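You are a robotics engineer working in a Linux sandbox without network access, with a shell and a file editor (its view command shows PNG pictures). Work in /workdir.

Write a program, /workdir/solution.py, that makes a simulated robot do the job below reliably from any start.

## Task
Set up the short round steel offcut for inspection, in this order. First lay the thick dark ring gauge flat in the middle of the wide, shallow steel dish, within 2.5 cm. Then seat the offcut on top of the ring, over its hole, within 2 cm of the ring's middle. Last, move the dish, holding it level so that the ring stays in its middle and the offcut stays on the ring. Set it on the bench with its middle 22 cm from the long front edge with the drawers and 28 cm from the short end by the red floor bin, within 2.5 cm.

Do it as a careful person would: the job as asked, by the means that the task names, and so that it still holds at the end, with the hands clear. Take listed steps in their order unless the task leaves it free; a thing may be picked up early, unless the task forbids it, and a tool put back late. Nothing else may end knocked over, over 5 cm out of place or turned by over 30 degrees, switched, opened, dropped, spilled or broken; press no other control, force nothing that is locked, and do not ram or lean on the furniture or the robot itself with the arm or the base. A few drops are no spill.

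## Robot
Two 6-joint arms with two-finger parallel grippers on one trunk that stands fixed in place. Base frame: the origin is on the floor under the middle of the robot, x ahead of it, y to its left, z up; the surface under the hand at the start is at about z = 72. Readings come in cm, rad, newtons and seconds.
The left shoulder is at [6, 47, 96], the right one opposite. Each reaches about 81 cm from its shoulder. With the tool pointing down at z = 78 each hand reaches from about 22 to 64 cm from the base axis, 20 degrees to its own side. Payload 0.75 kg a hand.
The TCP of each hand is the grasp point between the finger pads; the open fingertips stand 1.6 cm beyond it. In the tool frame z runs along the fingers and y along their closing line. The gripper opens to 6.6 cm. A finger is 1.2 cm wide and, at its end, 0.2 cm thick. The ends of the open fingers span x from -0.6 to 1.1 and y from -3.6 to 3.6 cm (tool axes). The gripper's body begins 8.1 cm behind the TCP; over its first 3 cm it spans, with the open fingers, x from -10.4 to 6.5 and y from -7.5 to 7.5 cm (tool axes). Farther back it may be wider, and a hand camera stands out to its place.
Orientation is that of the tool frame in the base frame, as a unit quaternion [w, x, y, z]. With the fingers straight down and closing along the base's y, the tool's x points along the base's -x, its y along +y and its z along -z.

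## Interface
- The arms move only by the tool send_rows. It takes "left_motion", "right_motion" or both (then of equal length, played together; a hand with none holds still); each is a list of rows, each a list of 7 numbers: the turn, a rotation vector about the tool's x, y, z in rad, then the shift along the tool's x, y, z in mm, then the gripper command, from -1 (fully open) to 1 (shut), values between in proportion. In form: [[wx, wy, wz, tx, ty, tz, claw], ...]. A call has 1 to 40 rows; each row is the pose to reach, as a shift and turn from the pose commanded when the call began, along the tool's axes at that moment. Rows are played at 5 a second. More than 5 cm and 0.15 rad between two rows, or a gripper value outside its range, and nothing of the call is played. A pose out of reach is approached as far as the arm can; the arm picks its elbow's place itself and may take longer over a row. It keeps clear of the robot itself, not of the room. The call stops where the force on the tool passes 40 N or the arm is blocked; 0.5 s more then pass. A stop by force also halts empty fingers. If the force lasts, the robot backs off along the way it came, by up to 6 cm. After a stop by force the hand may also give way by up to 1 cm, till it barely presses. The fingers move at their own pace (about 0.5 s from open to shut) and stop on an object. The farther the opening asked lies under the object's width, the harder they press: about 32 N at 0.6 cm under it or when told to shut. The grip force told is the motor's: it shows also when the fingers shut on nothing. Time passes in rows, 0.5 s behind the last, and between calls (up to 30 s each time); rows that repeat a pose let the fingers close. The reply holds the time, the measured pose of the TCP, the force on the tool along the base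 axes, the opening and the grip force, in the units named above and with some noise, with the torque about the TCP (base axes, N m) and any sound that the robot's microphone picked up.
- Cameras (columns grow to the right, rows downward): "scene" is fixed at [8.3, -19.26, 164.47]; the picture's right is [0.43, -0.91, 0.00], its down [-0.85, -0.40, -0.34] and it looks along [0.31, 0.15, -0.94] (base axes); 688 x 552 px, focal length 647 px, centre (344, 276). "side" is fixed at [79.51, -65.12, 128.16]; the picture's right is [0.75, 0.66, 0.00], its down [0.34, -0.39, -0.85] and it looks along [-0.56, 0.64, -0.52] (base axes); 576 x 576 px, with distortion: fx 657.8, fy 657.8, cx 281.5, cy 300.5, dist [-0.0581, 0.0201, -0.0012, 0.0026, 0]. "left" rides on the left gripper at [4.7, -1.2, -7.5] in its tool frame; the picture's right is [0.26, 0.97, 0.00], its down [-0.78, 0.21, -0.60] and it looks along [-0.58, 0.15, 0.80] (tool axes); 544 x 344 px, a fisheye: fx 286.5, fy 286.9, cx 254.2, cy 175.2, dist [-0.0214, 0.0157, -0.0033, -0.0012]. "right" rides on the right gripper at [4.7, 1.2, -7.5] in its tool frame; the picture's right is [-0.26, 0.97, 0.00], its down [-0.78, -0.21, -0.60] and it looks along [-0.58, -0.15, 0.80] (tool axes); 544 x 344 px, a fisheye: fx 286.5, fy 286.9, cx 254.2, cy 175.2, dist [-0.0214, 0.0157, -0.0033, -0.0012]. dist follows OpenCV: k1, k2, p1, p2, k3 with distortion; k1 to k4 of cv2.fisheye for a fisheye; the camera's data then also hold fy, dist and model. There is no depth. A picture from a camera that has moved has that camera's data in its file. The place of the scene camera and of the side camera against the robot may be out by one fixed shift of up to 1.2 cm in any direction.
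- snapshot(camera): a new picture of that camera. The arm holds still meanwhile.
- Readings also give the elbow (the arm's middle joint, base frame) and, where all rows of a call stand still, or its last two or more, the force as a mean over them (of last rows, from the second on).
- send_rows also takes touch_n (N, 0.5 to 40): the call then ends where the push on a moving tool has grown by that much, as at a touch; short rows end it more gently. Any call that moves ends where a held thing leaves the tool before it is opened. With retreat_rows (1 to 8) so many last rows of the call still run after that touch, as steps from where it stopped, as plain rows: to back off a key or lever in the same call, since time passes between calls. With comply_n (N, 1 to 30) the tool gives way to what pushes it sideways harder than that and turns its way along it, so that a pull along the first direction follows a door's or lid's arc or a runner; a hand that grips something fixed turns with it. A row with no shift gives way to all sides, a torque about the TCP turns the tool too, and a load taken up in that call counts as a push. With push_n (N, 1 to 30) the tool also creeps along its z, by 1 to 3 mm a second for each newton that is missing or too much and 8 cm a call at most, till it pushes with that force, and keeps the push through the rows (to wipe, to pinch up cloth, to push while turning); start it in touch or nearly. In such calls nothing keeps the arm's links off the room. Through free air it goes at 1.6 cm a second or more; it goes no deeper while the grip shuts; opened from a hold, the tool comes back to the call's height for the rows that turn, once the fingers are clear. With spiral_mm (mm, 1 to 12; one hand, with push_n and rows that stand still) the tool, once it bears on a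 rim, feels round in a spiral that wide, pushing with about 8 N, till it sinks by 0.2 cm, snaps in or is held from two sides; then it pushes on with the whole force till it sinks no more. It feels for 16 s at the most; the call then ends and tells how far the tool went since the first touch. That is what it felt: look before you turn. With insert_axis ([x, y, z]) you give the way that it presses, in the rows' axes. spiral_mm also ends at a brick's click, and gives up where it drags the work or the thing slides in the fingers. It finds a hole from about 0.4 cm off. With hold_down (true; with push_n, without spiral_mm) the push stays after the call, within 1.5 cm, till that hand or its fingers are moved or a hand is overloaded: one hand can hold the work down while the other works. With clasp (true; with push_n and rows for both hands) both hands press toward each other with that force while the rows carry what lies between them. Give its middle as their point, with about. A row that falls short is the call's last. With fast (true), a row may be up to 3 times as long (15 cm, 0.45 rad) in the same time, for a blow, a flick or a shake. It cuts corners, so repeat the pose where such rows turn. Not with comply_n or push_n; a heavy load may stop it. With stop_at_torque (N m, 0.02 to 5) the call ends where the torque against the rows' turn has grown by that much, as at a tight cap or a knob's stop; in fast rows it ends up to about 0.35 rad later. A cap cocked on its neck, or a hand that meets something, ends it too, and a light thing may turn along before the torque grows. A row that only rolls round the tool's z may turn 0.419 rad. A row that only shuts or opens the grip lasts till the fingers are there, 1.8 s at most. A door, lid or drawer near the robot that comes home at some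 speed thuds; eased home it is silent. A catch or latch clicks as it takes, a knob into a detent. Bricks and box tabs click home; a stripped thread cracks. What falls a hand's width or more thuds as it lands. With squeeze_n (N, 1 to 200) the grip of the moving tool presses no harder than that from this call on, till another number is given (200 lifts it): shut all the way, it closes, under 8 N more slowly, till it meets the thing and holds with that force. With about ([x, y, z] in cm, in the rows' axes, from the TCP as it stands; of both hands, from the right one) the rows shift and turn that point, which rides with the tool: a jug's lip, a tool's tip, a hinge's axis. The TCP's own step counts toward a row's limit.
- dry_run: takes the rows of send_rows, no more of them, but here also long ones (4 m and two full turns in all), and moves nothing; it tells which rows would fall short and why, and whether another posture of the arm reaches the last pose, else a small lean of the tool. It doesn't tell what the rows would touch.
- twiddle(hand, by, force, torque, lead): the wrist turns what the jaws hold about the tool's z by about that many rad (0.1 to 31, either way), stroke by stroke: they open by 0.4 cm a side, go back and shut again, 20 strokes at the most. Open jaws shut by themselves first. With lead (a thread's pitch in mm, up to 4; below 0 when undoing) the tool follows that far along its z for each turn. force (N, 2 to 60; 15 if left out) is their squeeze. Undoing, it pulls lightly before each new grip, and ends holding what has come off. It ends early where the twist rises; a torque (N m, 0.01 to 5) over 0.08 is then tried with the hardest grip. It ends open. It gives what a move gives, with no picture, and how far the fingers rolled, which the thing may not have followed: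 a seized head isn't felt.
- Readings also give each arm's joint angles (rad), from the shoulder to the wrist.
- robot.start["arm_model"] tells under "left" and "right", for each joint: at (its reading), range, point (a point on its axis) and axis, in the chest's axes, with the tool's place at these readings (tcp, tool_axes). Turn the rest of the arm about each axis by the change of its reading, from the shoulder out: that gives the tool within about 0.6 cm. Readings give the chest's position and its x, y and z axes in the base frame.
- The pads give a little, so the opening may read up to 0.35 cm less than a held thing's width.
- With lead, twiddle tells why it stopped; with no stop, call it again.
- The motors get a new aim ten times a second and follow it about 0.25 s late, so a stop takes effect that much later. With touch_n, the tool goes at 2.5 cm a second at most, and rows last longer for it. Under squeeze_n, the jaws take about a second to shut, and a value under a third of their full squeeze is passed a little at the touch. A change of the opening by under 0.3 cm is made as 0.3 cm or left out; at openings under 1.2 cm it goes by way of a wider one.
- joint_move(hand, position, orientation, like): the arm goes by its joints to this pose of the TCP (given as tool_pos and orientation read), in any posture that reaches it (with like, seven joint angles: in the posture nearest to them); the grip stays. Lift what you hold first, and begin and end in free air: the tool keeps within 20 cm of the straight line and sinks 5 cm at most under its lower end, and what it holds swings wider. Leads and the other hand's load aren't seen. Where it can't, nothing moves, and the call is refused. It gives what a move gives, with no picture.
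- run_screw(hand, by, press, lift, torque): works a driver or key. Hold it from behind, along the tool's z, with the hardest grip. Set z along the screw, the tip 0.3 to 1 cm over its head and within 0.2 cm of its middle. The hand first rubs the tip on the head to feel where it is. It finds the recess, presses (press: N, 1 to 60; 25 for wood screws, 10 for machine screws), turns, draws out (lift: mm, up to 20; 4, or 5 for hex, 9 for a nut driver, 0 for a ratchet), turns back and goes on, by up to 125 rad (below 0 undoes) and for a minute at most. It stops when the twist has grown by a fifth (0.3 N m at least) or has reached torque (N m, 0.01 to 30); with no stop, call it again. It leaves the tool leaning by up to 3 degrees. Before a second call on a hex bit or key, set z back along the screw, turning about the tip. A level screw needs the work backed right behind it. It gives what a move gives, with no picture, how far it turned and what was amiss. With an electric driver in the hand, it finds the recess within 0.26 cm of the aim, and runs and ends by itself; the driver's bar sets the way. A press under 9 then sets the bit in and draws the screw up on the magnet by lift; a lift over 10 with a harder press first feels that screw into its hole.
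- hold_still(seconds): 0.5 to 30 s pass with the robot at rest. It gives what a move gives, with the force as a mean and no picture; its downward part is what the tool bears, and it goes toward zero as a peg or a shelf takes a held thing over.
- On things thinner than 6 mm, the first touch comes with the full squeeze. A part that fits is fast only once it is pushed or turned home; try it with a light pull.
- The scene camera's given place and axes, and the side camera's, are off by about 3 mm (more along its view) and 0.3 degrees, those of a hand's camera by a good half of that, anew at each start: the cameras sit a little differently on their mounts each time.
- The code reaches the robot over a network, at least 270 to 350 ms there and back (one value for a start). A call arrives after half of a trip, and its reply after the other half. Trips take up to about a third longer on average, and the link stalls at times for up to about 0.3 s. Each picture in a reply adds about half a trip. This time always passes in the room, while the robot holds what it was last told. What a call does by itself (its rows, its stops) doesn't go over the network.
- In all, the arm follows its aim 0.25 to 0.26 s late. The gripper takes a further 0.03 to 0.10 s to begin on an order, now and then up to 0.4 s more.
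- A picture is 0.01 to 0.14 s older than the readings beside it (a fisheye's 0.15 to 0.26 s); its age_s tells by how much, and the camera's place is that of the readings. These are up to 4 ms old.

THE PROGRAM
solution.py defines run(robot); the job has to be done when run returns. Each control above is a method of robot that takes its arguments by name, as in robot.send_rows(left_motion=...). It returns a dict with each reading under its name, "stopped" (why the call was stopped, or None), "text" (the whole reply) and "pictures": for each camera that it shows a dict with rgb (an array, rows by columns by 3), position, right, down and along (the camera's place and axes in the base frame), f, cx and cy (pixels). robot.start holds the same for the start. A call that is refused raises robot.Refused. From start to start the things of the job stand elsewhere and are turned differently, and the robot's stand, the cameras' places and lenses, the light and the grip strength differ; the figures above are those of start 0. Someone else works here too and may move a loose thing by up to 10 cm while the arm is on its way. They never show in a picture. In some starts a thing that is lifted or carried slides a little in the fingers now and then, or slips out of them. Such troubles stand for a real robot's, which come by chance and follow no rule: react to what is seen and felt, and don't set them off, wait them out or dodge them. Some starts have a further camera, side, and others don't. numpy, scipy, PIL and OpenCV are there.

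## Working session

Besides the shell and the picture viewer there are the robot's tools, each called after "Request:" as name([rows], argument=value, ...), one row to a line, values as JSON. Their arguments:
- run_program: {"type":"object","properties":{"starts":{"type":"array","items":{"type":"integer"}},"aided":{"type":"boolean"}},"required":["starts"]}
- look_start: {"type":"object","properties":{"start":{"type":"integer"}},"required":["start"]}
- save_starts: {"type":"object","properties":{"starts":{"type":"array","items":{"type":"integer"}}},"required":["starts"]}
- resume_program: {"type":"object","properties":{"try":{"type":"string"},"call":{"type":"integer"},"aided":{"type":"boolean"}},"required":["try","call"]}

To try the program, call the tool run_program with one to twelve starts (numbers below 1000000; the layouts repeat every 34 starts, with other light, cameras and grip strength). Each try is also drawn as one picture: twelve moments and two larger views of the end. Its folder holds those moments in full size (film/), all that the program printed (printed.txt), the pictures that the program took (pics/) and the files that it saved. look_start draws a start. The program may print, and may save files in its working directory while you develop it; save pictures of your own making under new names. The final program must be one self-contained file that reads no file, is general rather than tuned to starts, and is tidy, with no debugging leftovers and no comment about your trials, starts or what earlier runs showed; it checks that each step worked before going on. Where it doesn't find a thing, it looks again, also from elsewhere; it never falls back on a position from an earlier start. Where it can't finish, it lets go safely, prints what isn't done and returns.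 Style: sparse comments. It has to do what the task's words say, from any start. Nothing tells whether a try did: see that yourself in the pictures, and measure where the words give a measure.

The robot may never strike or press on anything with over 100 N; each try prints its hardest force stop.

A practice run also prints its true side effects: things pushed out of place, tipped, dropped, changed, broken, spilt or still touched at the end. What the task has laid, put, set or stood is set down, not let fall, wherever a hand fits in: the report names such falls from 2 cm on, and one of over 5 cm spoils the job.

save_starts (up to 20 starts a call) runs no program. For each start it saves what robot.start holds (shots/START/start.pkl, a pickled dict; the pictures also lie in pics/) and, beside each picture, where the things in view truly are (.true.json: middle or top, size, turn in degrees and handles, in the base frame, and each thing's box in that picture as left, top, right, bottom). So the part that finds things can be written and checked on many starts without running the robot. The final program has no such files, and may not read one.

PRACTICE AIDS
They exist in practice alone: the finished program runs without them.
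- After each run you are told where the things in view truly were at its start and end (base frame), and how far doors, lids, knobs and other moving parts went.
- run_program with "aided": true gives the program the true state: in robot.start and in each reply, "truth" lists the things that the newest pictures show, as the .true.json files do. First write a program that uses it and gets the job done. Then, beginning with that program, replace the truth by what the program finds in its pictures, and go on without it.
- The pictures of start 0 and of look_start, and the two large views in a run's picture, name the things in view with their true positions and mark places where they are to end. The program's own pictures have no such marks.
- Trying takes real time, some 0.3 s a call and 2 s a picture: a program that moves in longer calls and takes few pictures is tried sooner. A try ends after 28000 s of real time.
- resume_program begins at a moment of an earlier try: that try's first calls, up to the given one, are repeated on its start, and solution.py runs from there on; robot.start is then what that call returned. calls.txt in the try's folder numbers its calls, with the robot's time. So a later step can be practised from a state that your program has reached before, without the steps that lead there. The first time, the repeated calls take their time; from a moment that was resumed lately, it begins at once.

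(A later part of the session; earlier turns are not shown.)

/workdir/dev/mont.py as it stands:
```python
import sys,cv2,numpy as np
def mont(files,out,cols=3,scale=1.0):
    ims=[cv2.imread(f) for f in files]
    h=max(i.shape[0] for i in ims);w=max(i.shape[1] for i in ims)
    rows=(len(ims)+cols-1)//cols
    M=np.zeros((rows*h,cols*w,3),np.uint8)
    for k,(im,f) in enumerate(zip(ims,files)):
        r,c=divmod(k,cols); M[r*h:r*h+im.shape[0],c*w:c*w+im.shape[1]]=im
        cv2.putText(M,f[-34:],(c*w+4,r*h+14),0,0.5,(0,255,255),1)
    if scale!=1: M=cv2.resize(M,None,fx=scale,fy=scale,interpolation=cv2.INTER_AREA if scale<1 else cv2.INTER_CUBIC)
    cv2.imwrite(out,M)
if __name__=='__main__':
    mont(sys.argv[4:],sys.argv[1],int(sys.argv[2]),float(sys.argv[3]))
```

View /workdir/dev/m1.png

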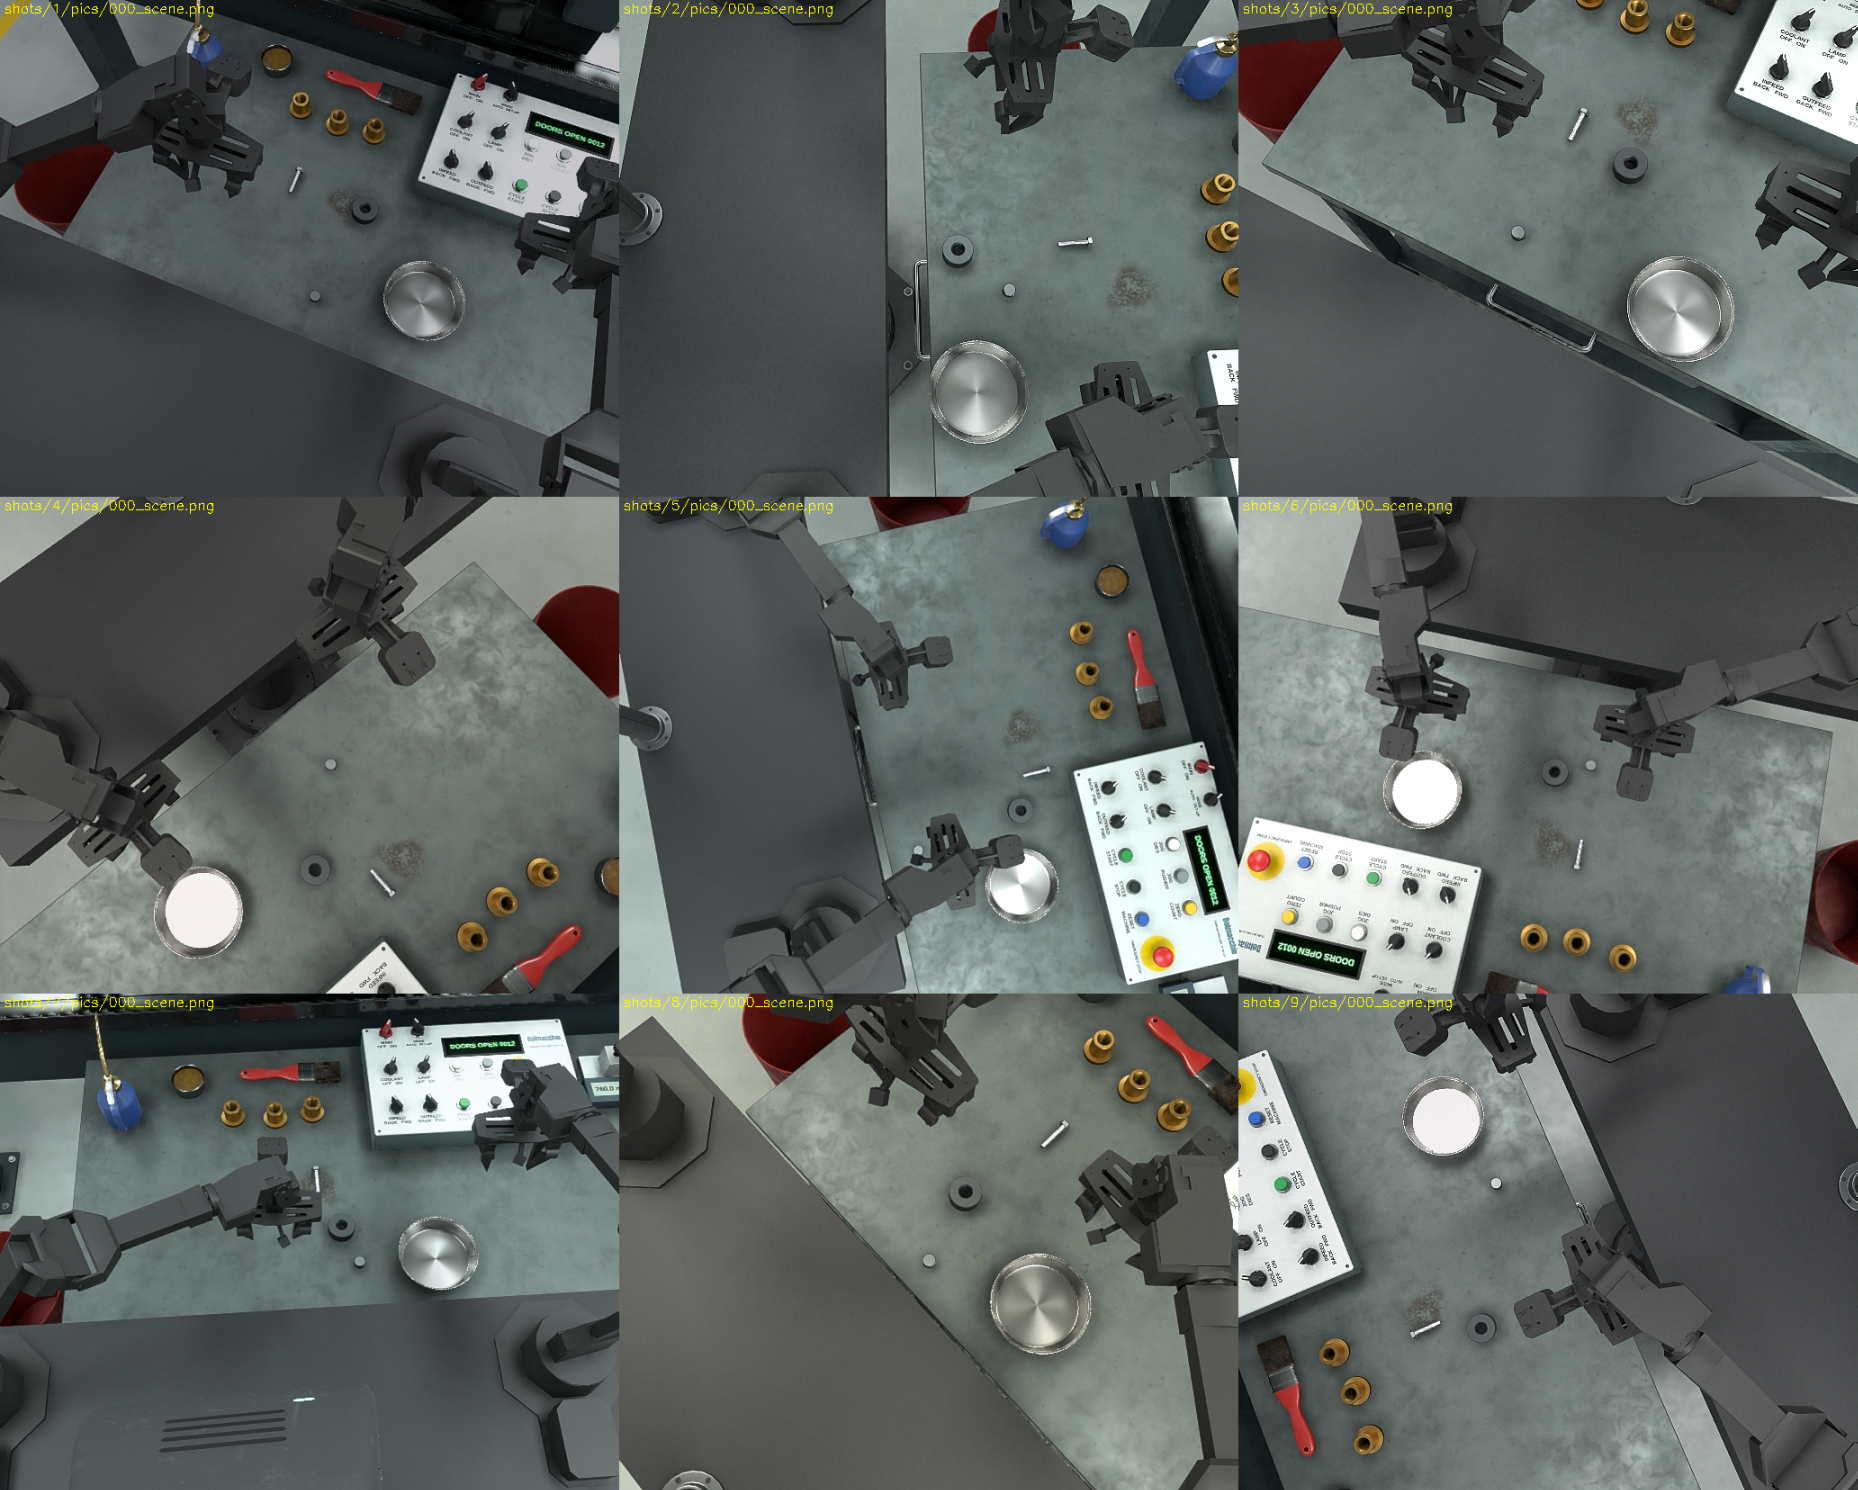

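View /workdir/dev/m2.png

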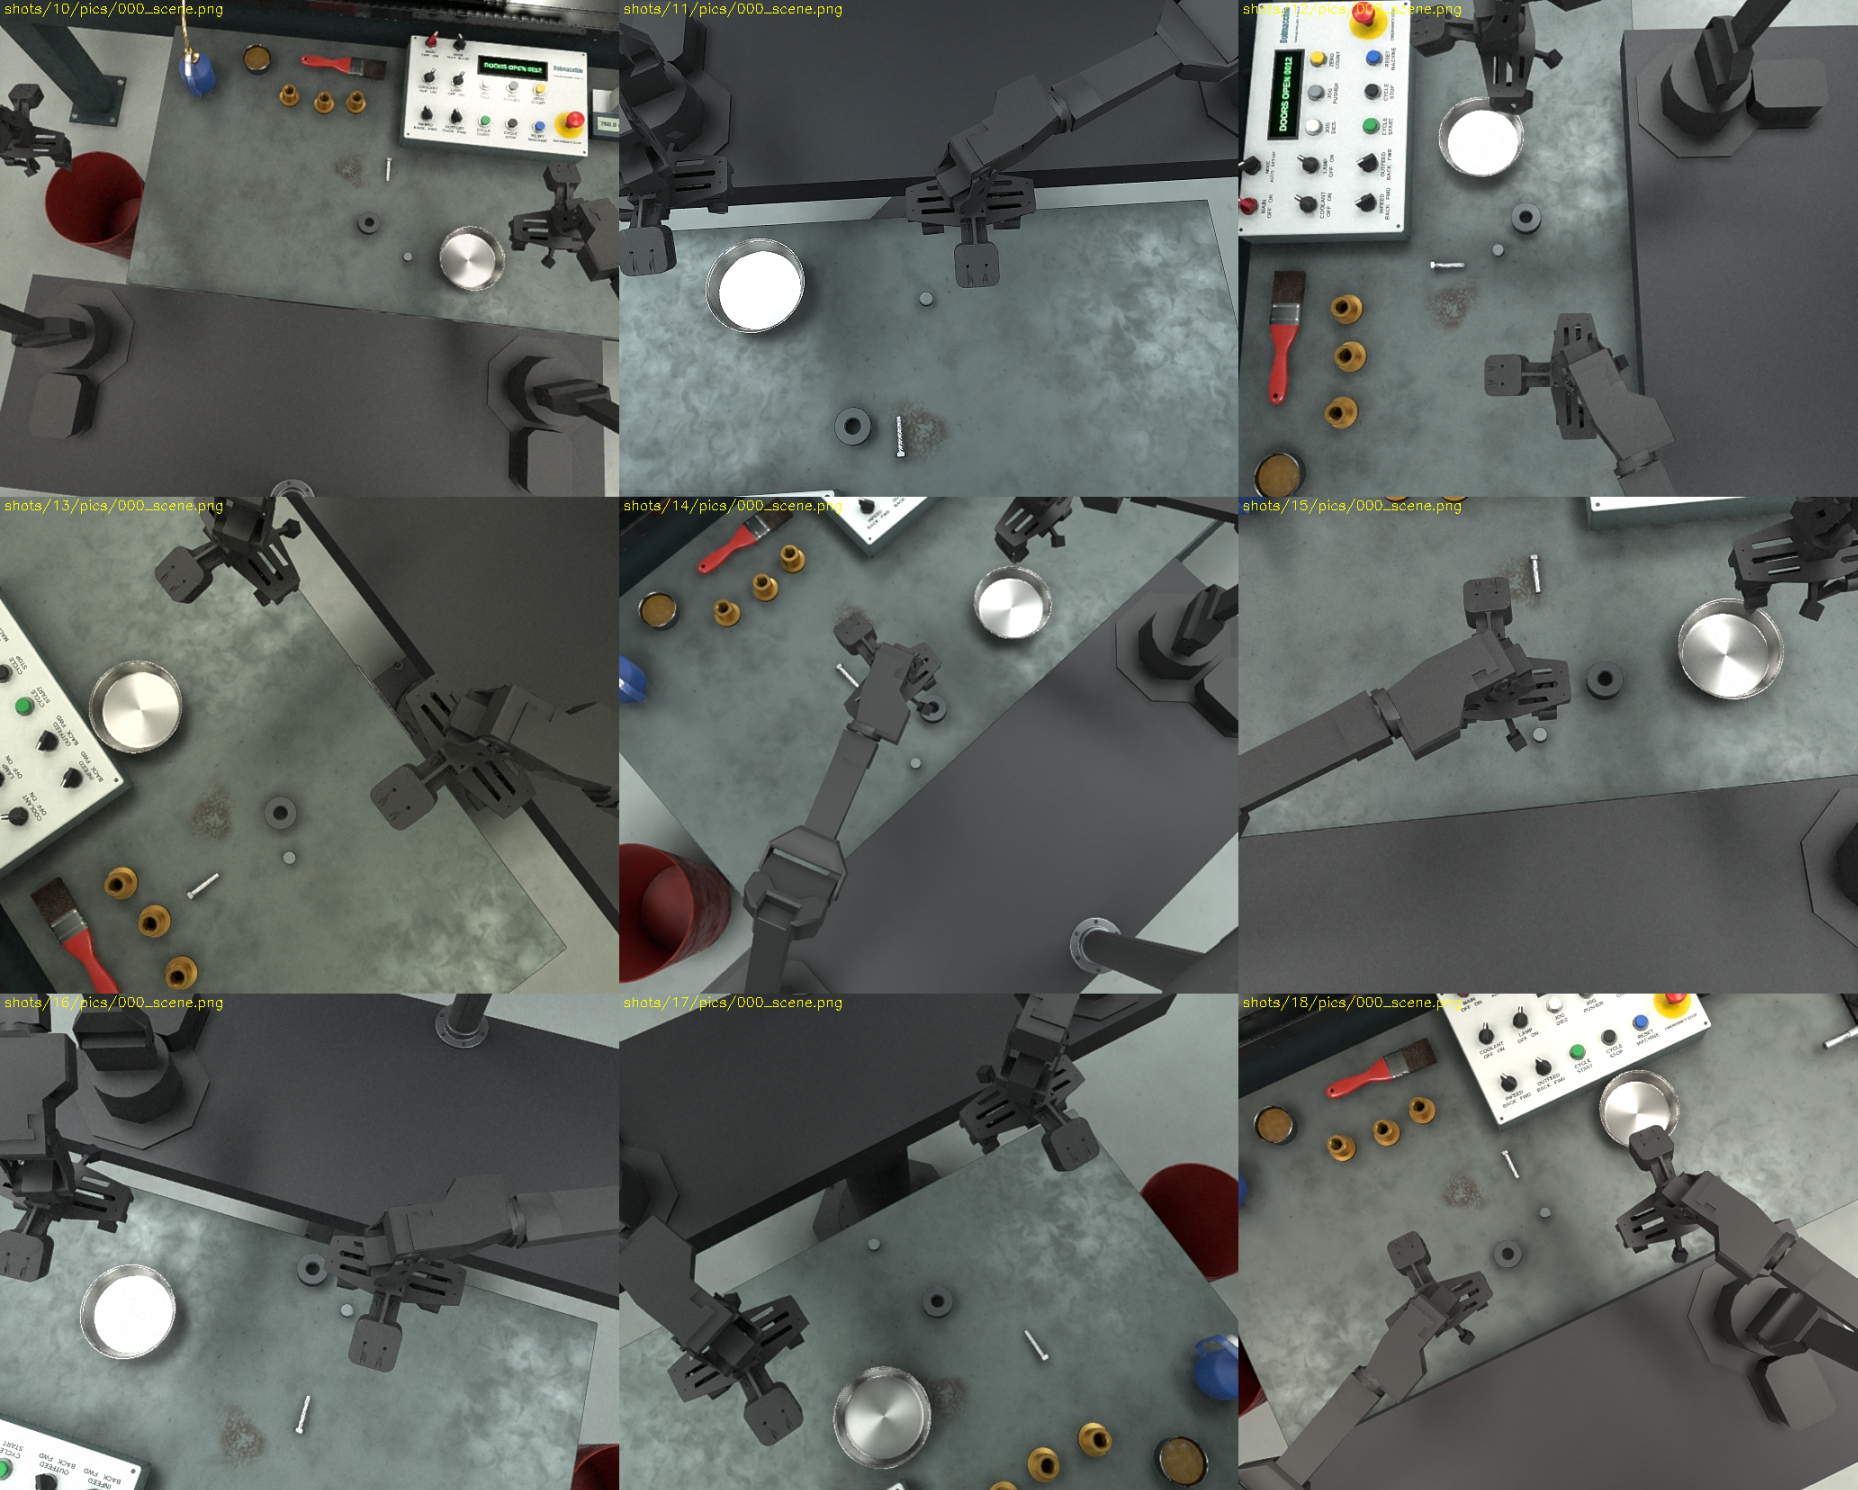

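```bash
cd /workdir; python3 dev/mont.py dev/m1.png 4 0.7 shots/{19,20,21,22,23,24,25,26,27,28,29,30,31,32,33,35}/pics/000_scene.png;python3 dev/mont.py dev/m2.png 4 0.8 shots/{1,2,3,4,5,6,7,8,9,10,11,12}/pics/000_side.png; python3 dev/mont.py dev/m3.png 3 1 shots/{1,2,7,8,12,14}/pics/000_{left,right}.png
```

```text
(no output)
```

View /workdir/dev/m1.png

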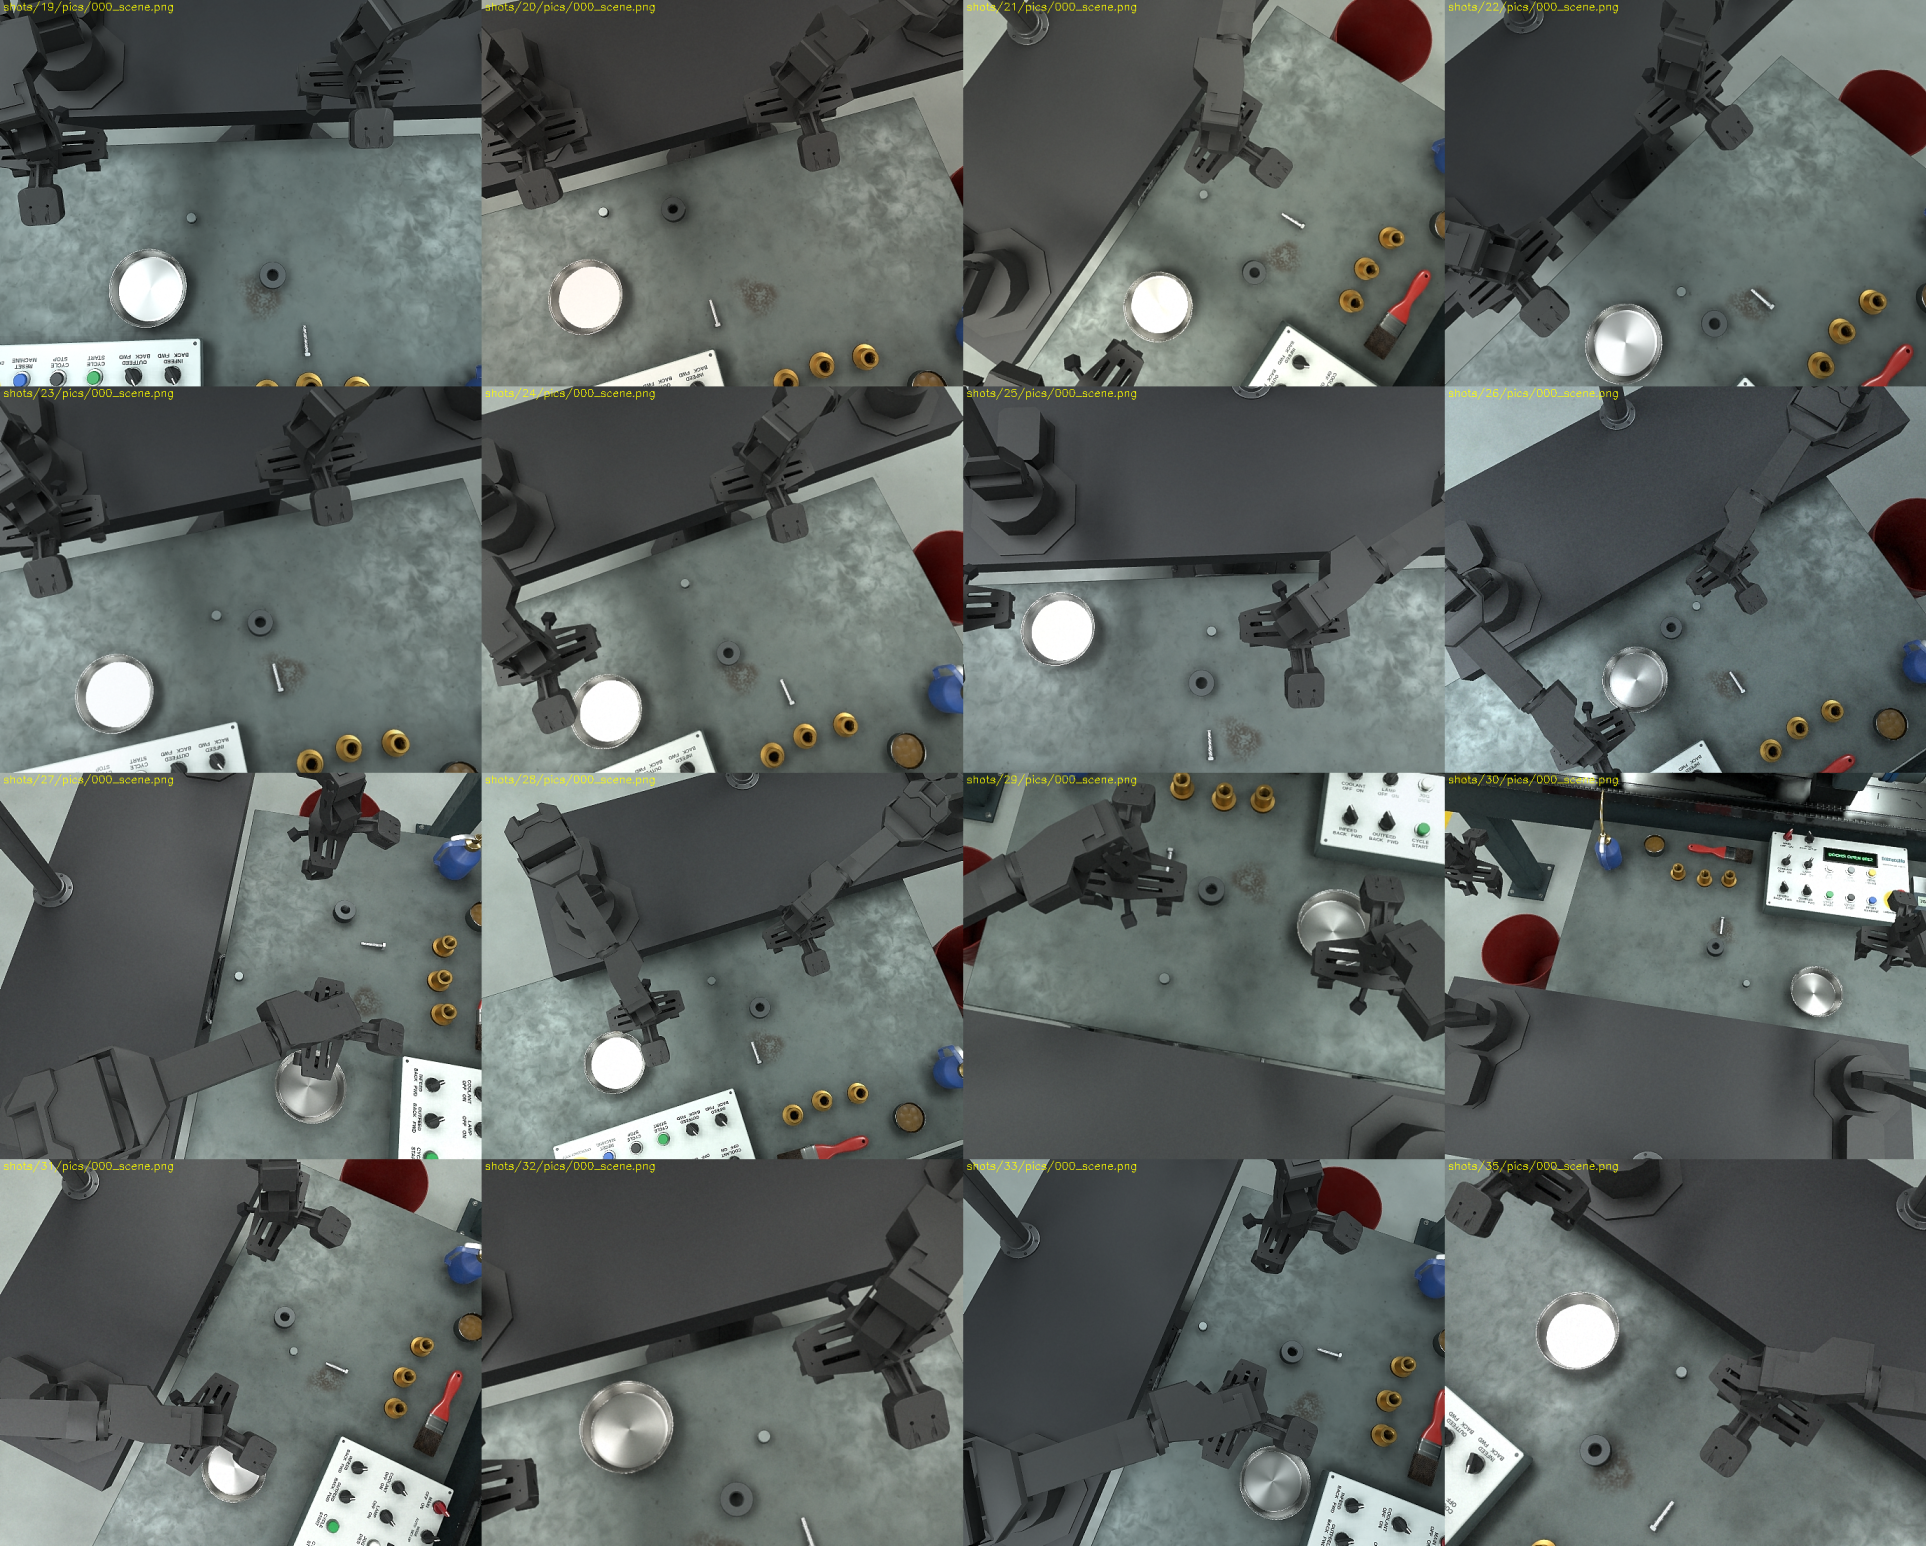

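View /workdir/dev/m2.png

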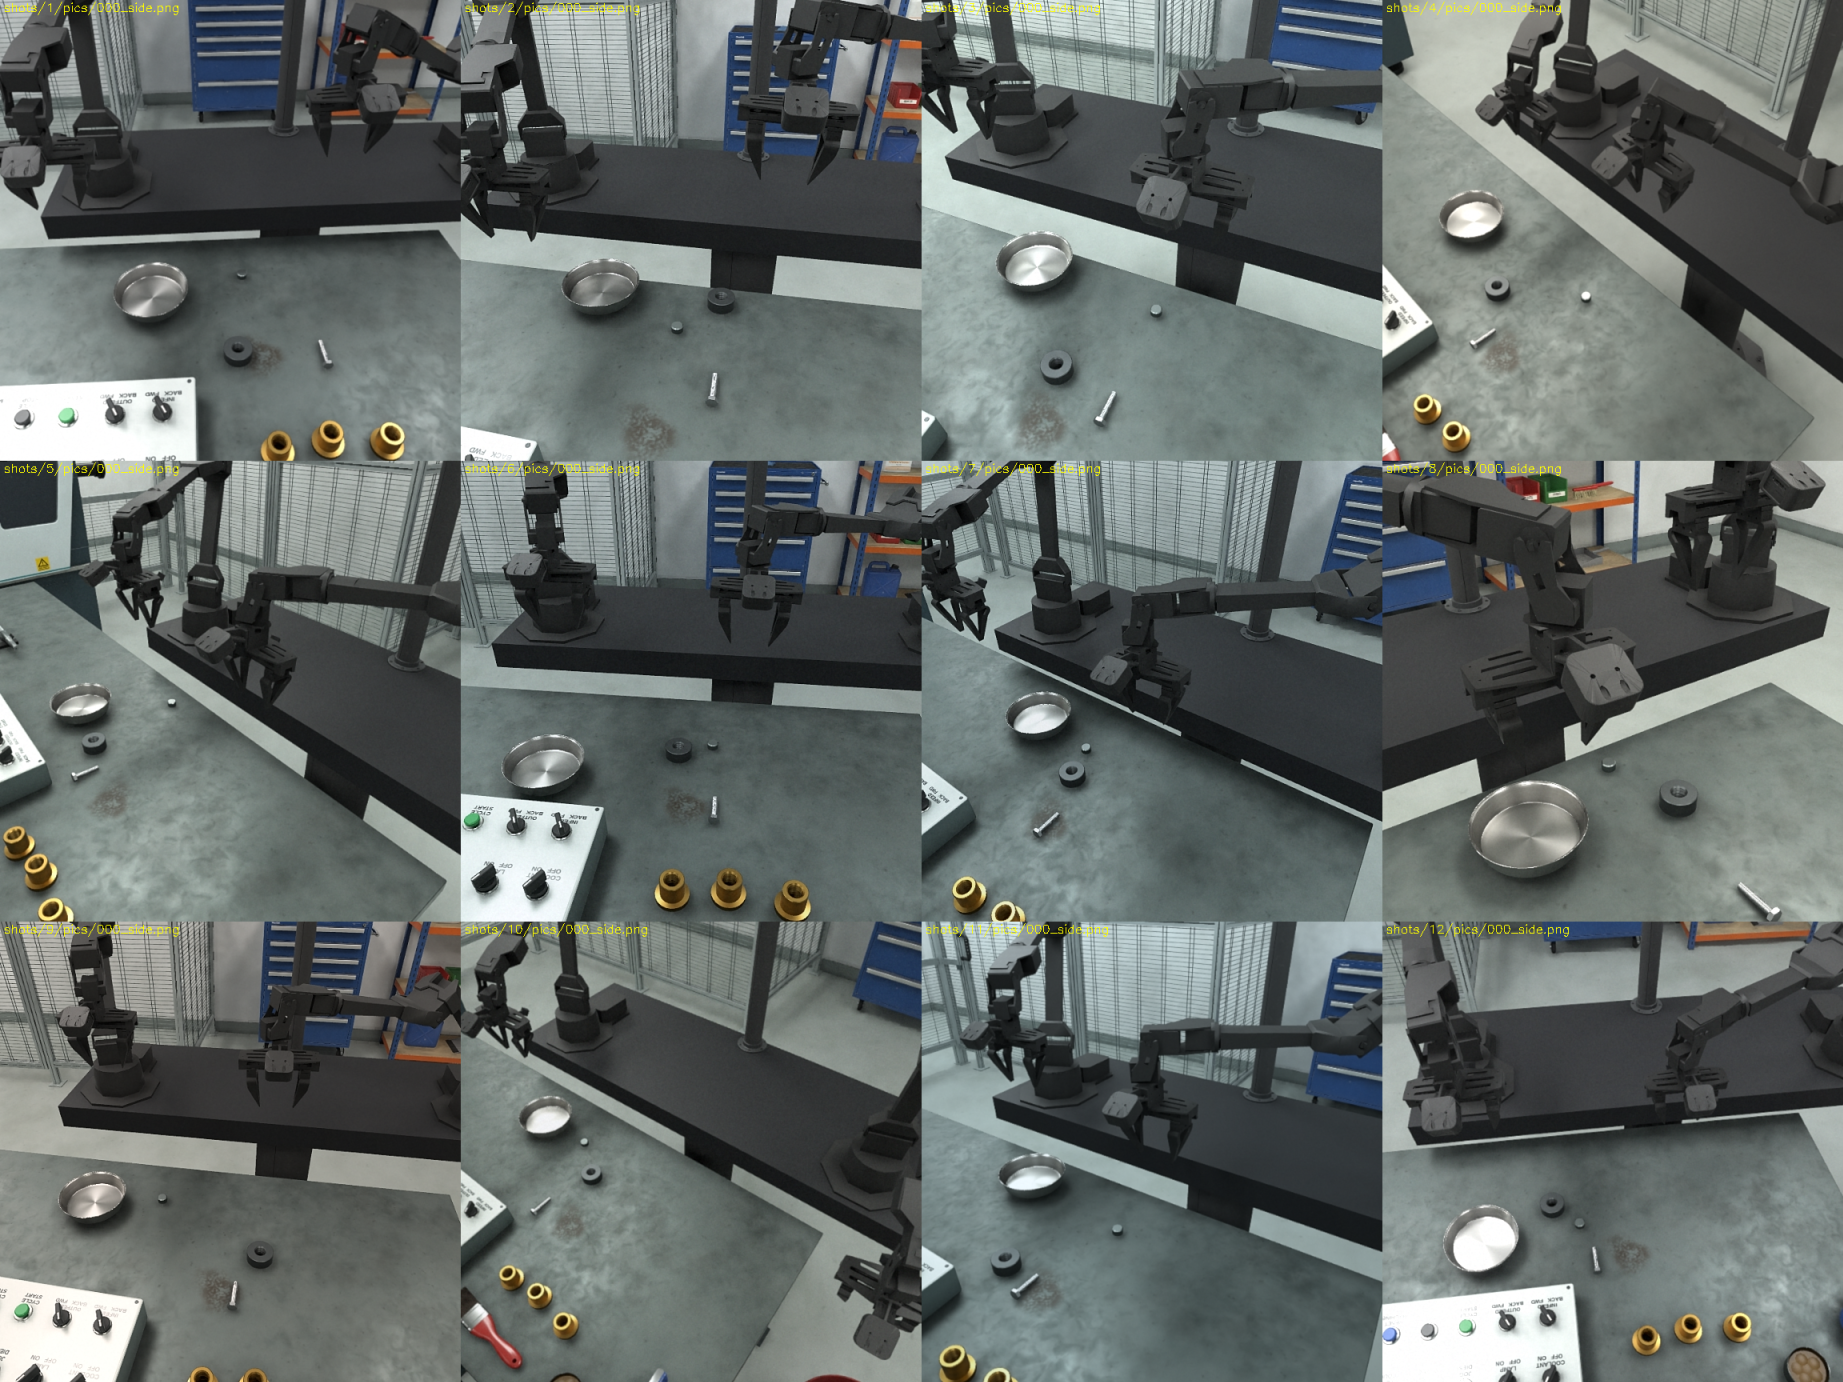

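View /workdir/dev/m3.png

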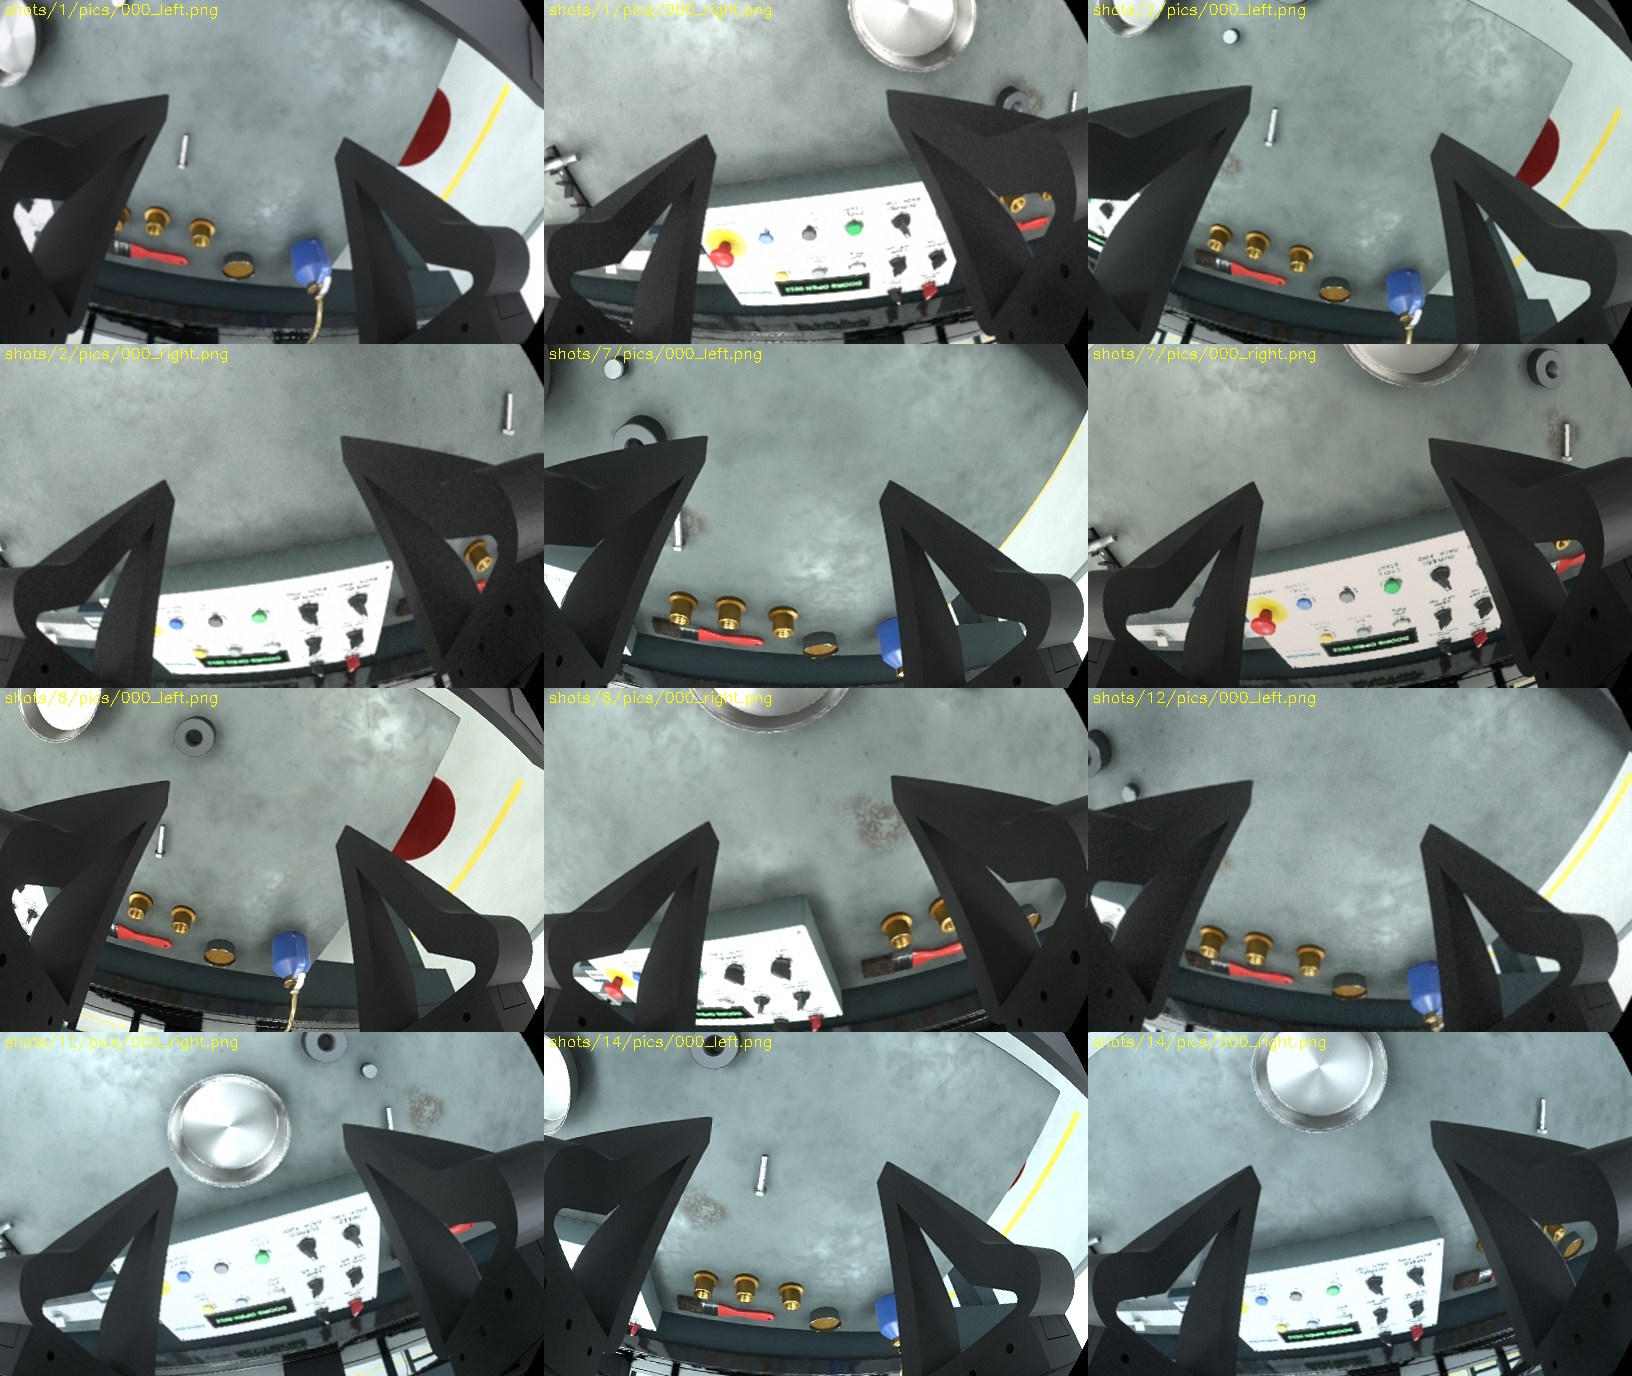

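```bash
cd /workdir; cat > solution.py <<'E'
import pickle, time, os, numpy as np
from scipy.spatial.transform import Rotation as Rot

def q2R(q): return Rot.from_quat([q[1],q[2],q[3],q[0]]).as_matrix()
DOWN=np.diag([-1.,1,-1])
def Rz(a): return Rot.from_rotvec([0,0,a]).as_matrix()
LOG=[]
class Arm:
    def __init__(s,robot,h):
        s.r=robot;s.h=h
        s.p=np.array(robot.start[h+'_tool_pos'],float);s.R=q2R(robot.start[h+'_orientation']);s.claw=-1
    def go(s,p,R,claw=None,step=3.0,hold=2,**kw):
        if claw is not None: s.claw=claw
        d=s.R.T@(np.array(p,float)-s.p); w=Rot.from_matrix(s.R.T@R).as_rotvec()
        n=int(max(1,np.ceil(np.linalg.norm(d)/step),np.ceil(np.linalg.norm(w)/0.12)))
        rows=[[*(w*k/n),*(10*d*k/n),s.claw] for k in list(range(1,n+1))+[n]*hold]
        rows=[[float(x) for x in r] for r in rows]
        t=time.time()
        o=s.r.send_rows(**{s.h+'_motion':rows},**kw)
        s.p=np.array(p,float);s.R=R
        e=np.degrees(Rot.from_matrix(q2R(o[s.h+'_orientation'])@R.T).as_rotvec())
        print(s.h,'cmd',np.round(s.p,2),'err',np.round(np.array(o[s.h+'_tool_pos'])-s.p,2),np.round(e,1),'F',o[s.h+'_force'],o['stopped'],list(o.get('pictures',{})),'clock',o['clock'],'real %.1f'%(time.time()-t))
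        LOG.append(('move',s.h,s.p,s.R,o))
        return o
def snap(robot,c):
    t=time.time();o=robot.snapshot(camera=c);LOG.append(('snap',c,o));print('snap',c,'%.1f'%(time.time()-t),o['clock']);return o
def run(robot):
    print(os.getcwd(),os.path.exists('/workdir/dev'),[a for a in dir(robot) if a[0]!='_'])
    T={t['name']:t for t in robot.start['truth']}
    LOG.append(('start',robot.start))
    L,Rr=Arm(robot,'left'),Arm(robot,'right')
    o=L.go([35,45,95],DOWN); print(o['text']); print(list(o))
    o=snap(robot,'left'); print(o['text']); print(list(o))
    Rr.go([35,-50,95],DOWN)
    snap(robot,'scene');snap(robot,'side')
    for name,hs in (('steel parts dish',(20,14,9)),('thread ring gauge',(16,10,6)),('steel offcut',(16,10,5))):
        c=np.array(T[name]['centre'])
        for h in hs:
            Rr.go([c[0]-2,c[1],72+h],DOWN)
            snap(robot,'right')
        snap(robot,'scene');snap(robot,'side')
        Rr.go([c[0]-2,c[1],90],DOWN)
    pickle.dump(LOG,open('log.pkl','wb'))
E
```

```text
(no output)
```

Request:
run_program(starts=[1], aided=true)

```text
start 1: the program crashed; ended at 5 s after 2 calls; force stops 0; side effects: none; picture: runs/003_start1/film.png
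truly, at the start (base frame, cm): thread ring gauge middle [47.8, -19.4, 73.2], turned -96.0 degrees; steel parts dish middle [33.6, -35.8, 74.1], turned -101.0 degrees; steel offcut middle [27.5, -16.7, 72.7], turned 180.0 degrees; steel bench top top [49.0, -65.0, 72.0], turned -180.0 degrees; green start button middle [61.6, -46.0, 79.1], slid to -0.0 (shut 0.0, open 0.4); black stop button middle [61.6, -52.5, 79.1], slid to -0.0 (shut 0.0, open 0.4); outfeed switch middle [61.6, -39.0, 79.7], turned to 0.0 degrees (shut 0.0, open 60.0); blue reset button middle [61.6, -59.0, 79.1], slid to -0.0 (shut 0.0, open 0.4); infeed switch middle [61.6, -32.0, 79.7], turned to 0.0 degrees (shut 0.0, open 60.0); bolt middle [49.0, -3.6, 72.9], turned 180.0 degrees; red emergency stop middle [63.0, -66.3, 80.9], slid to 0.0 (shut 0.0, open 0.6); white jog dies button middle [71.5, -46.0, 79.1], slid to -0.0 (shut 0.0, open 0.4); grey jog pusher button middle [71.5, -52.5, 79.1], slid to -0.0 (shut 0.0, open 0.4); work lamp switch middle [71.5, -39.0, 79.7], turned to 60.0 degrees (shut 0.0, open 60.0); yellow zero button middle [71.5, -59.0, 79.1], slid to -0.0 (shut 0.0, open 0.4); coolant pump switch middle [71.5, -32.0, 79.7], turned to 60.0 degrees (shut 0.0, open 60.0)
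truly, at the end (base frame, cm): thread ring gauge middle [47.8, -19.4, 73.2], turned -96.0 degrees; steel parts dish middle [33.6, -35.8, 74.1], turned -101.0 degrees; steel offcut middle [27.5, -16.7, 72.7], turned 180.0 degrees; steel bench top top [49.0, -65.0, 72.0], turned -180.0 degrees; green start button middle [61.6, -46.0, 79.1], slid to -0.0 (shut 0.0, open 0.4); black stop button middle [61.6, -52.5, 79.1], slid to -0.0 (shut 0.0, open 0.4); outfeed switch middle [61.6, -39.0, 79.7], turned to 0.0 degrees (shut 0.0, open 60.0); blue reset button middle [61.6, -59.0, 79.1], slid to -0.0 (shut 0.0, open 0.4); infeed switch middle [61.6, -32.0, 79.7], turned to 0.0 degrees (shut 0.0, open 60.0); red emergency stop middle [63.0, -66.3, 80.9], slid to 0.0 (shut 0.0, open 0.6); white jog dies button middle [71.5, -46.0, 79.1], slid to -0.0 (shut 0.0, open 0.4); grey jog pusher button middle [71.5, -52.5, 79.1], slid to -0.0 (shut 0.0, open 0.4); work lamp switch middle [71.5, -39.0, 79.7], turned to 60.0 degrees (shut 0.0, open 60.0); oil can middle [71.0, 26.0, 81.3], turned -172.0 degrees; yellow zero button middle [71.5, -59.0, 79.1], slid to -0.0 (shut 0.0, open 0.4); coolant pump switch middle [71.5, -32.0, 79.7], turned to 60.0 degrees (shut 0.0, open 60.0)
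truly, parts that move: green start button slides from 0 (shut) to 4 (open) mm: -0 at the start, -0 to -0 on the way, -0 at the end; black stop button slides from 0 (shut) to 4 (open) mm: -0 at the start, -0 to -0 on the way, -0 at the end; outfeed switch turns from 0 (shut) to 60 (open) degrees: 0 at the start, 0 to 0 on the way, 0 at the end; blue reset button slides from 0 (shut) to 4 (open) mm: -0 at the start, -0 to -0 on the way, -0 at the end; infeed switch turns from 0 (shut) to 60 (open) degrees: 0 at the start, 0 to 0 on the way, 0 at the end; red emergency stop slides from 0 (shut) to 6 (open) mm: 0 at the start, 0 to 0 on the way, 0 at the end; white jog dies button slides from 0 (shut) to 4 (open) mm: -0 at the start, -0 to -0 on the way, -0 at the end; grey jog pusher button slides from 0 (shut) to 4 (open) mm: -0 at the start, -0 to -0 on the way, -0 at the end
/workdir/runs/003_start1 True ['Refused', 'start']
left cmd [35. 45. 95.] err [-0.02 -0.28 -0.27] [-1.3  0.5  0. ] F [12.4, -1.4, 3.0] None [] clock 4.3 real 3.3
clock: 4.3
left_tool_pos: [34.98, 44.72, 94.73]
left_orientation: [-0.004, 0.0, 1.0, -0.011]
left_force: [12.4, -1.4, 3.0]
left_mean force: [12.2, -1.7, 2.02]
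left_moment: [0.1, 0.35, 0.0]
left_opening: 6.6
left_grip_force: 0.0
left_joint angles: [0.065, -0.141, 0.0, 2.119, 0.023, 1.173, 0.054]
left_elbow: [7.71, 46.9, 126.51]
right_tool_pos: [36.04, -47.95, 99.72]
right_orientation: [-0.003, 0.002, 1.0, 0.001]
right_force: [3.2, 0.3, 1.2]
right_mean force: [2.33, 0.45, 0.73]
right_moment: [0.06, 0.2, -0.02]
right_opening: 6.6
right_grip_force: 0.0
right_joint angles: [-0.033, -0.164, 0.0, 1.965, 0.002, 1.347, -0.03]
right_elbow: [7.0, -47.0, 126.58]
left joints allow a turn about the tool's z of: [2.967, -2.967]
chest position: [0.01, 0.01, 95.99]
chest axes: [[1.0, 0.0, 0.0], [0.0, 1.0, 0.0], [0.0, 0.0, 1.0]]
['stopped', 'text', 'clock', 'left_tool_pos', 'left_orientation', 'left_force', 'left_mean force', 'left_moment', 'left_opening', 'left_grip_force', 'left_joint angles', 'left_elbow', 'right_tool_pos', 'right_orientation', 'right_force', 'right_mean force', 'right_moment', 'right_opening', 'right_grip_force', 'right_joint angles', 'right_elbow', "left joints allow a turn about the tool's z of", 'chest position', 'chest axes', 'truth', 'pictures']
Traceback (most recent call last):
  File "solution.py", line 33, in run
    o=snap(robot,'left'); print(o['text']); print(list(o))
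  File "solution.py", line 26, in snap
    t=time.time();o=robot.snapshot(camera=c);LOG.append(('snap',c,o));print('snap',c,'%.1f'%(time.time()-t),o['clock']);return o
                                                                                                            ~^^^^^^^^^
KeyError: 'clock'
```

```bash
cd /workdir; sed -i "s/,o\['clock'\]);return o/,list(o));return o/; s/o=L.go(\[35,45,95\],DOWN); print(o\['text'\]); print(list(o))/o=L.go([35,45,95],DOWN)/" solution.py; grep -n "snap(robot,c)" -A1 solution.py
```

```text
25:def snap(robot,c):
26-    t=time.time();o=robot.snapshot(camera=c);LOG.append(('snap',c,o));print('snap',c,'%.1f'%(time.time()-t),list(o));return o
```

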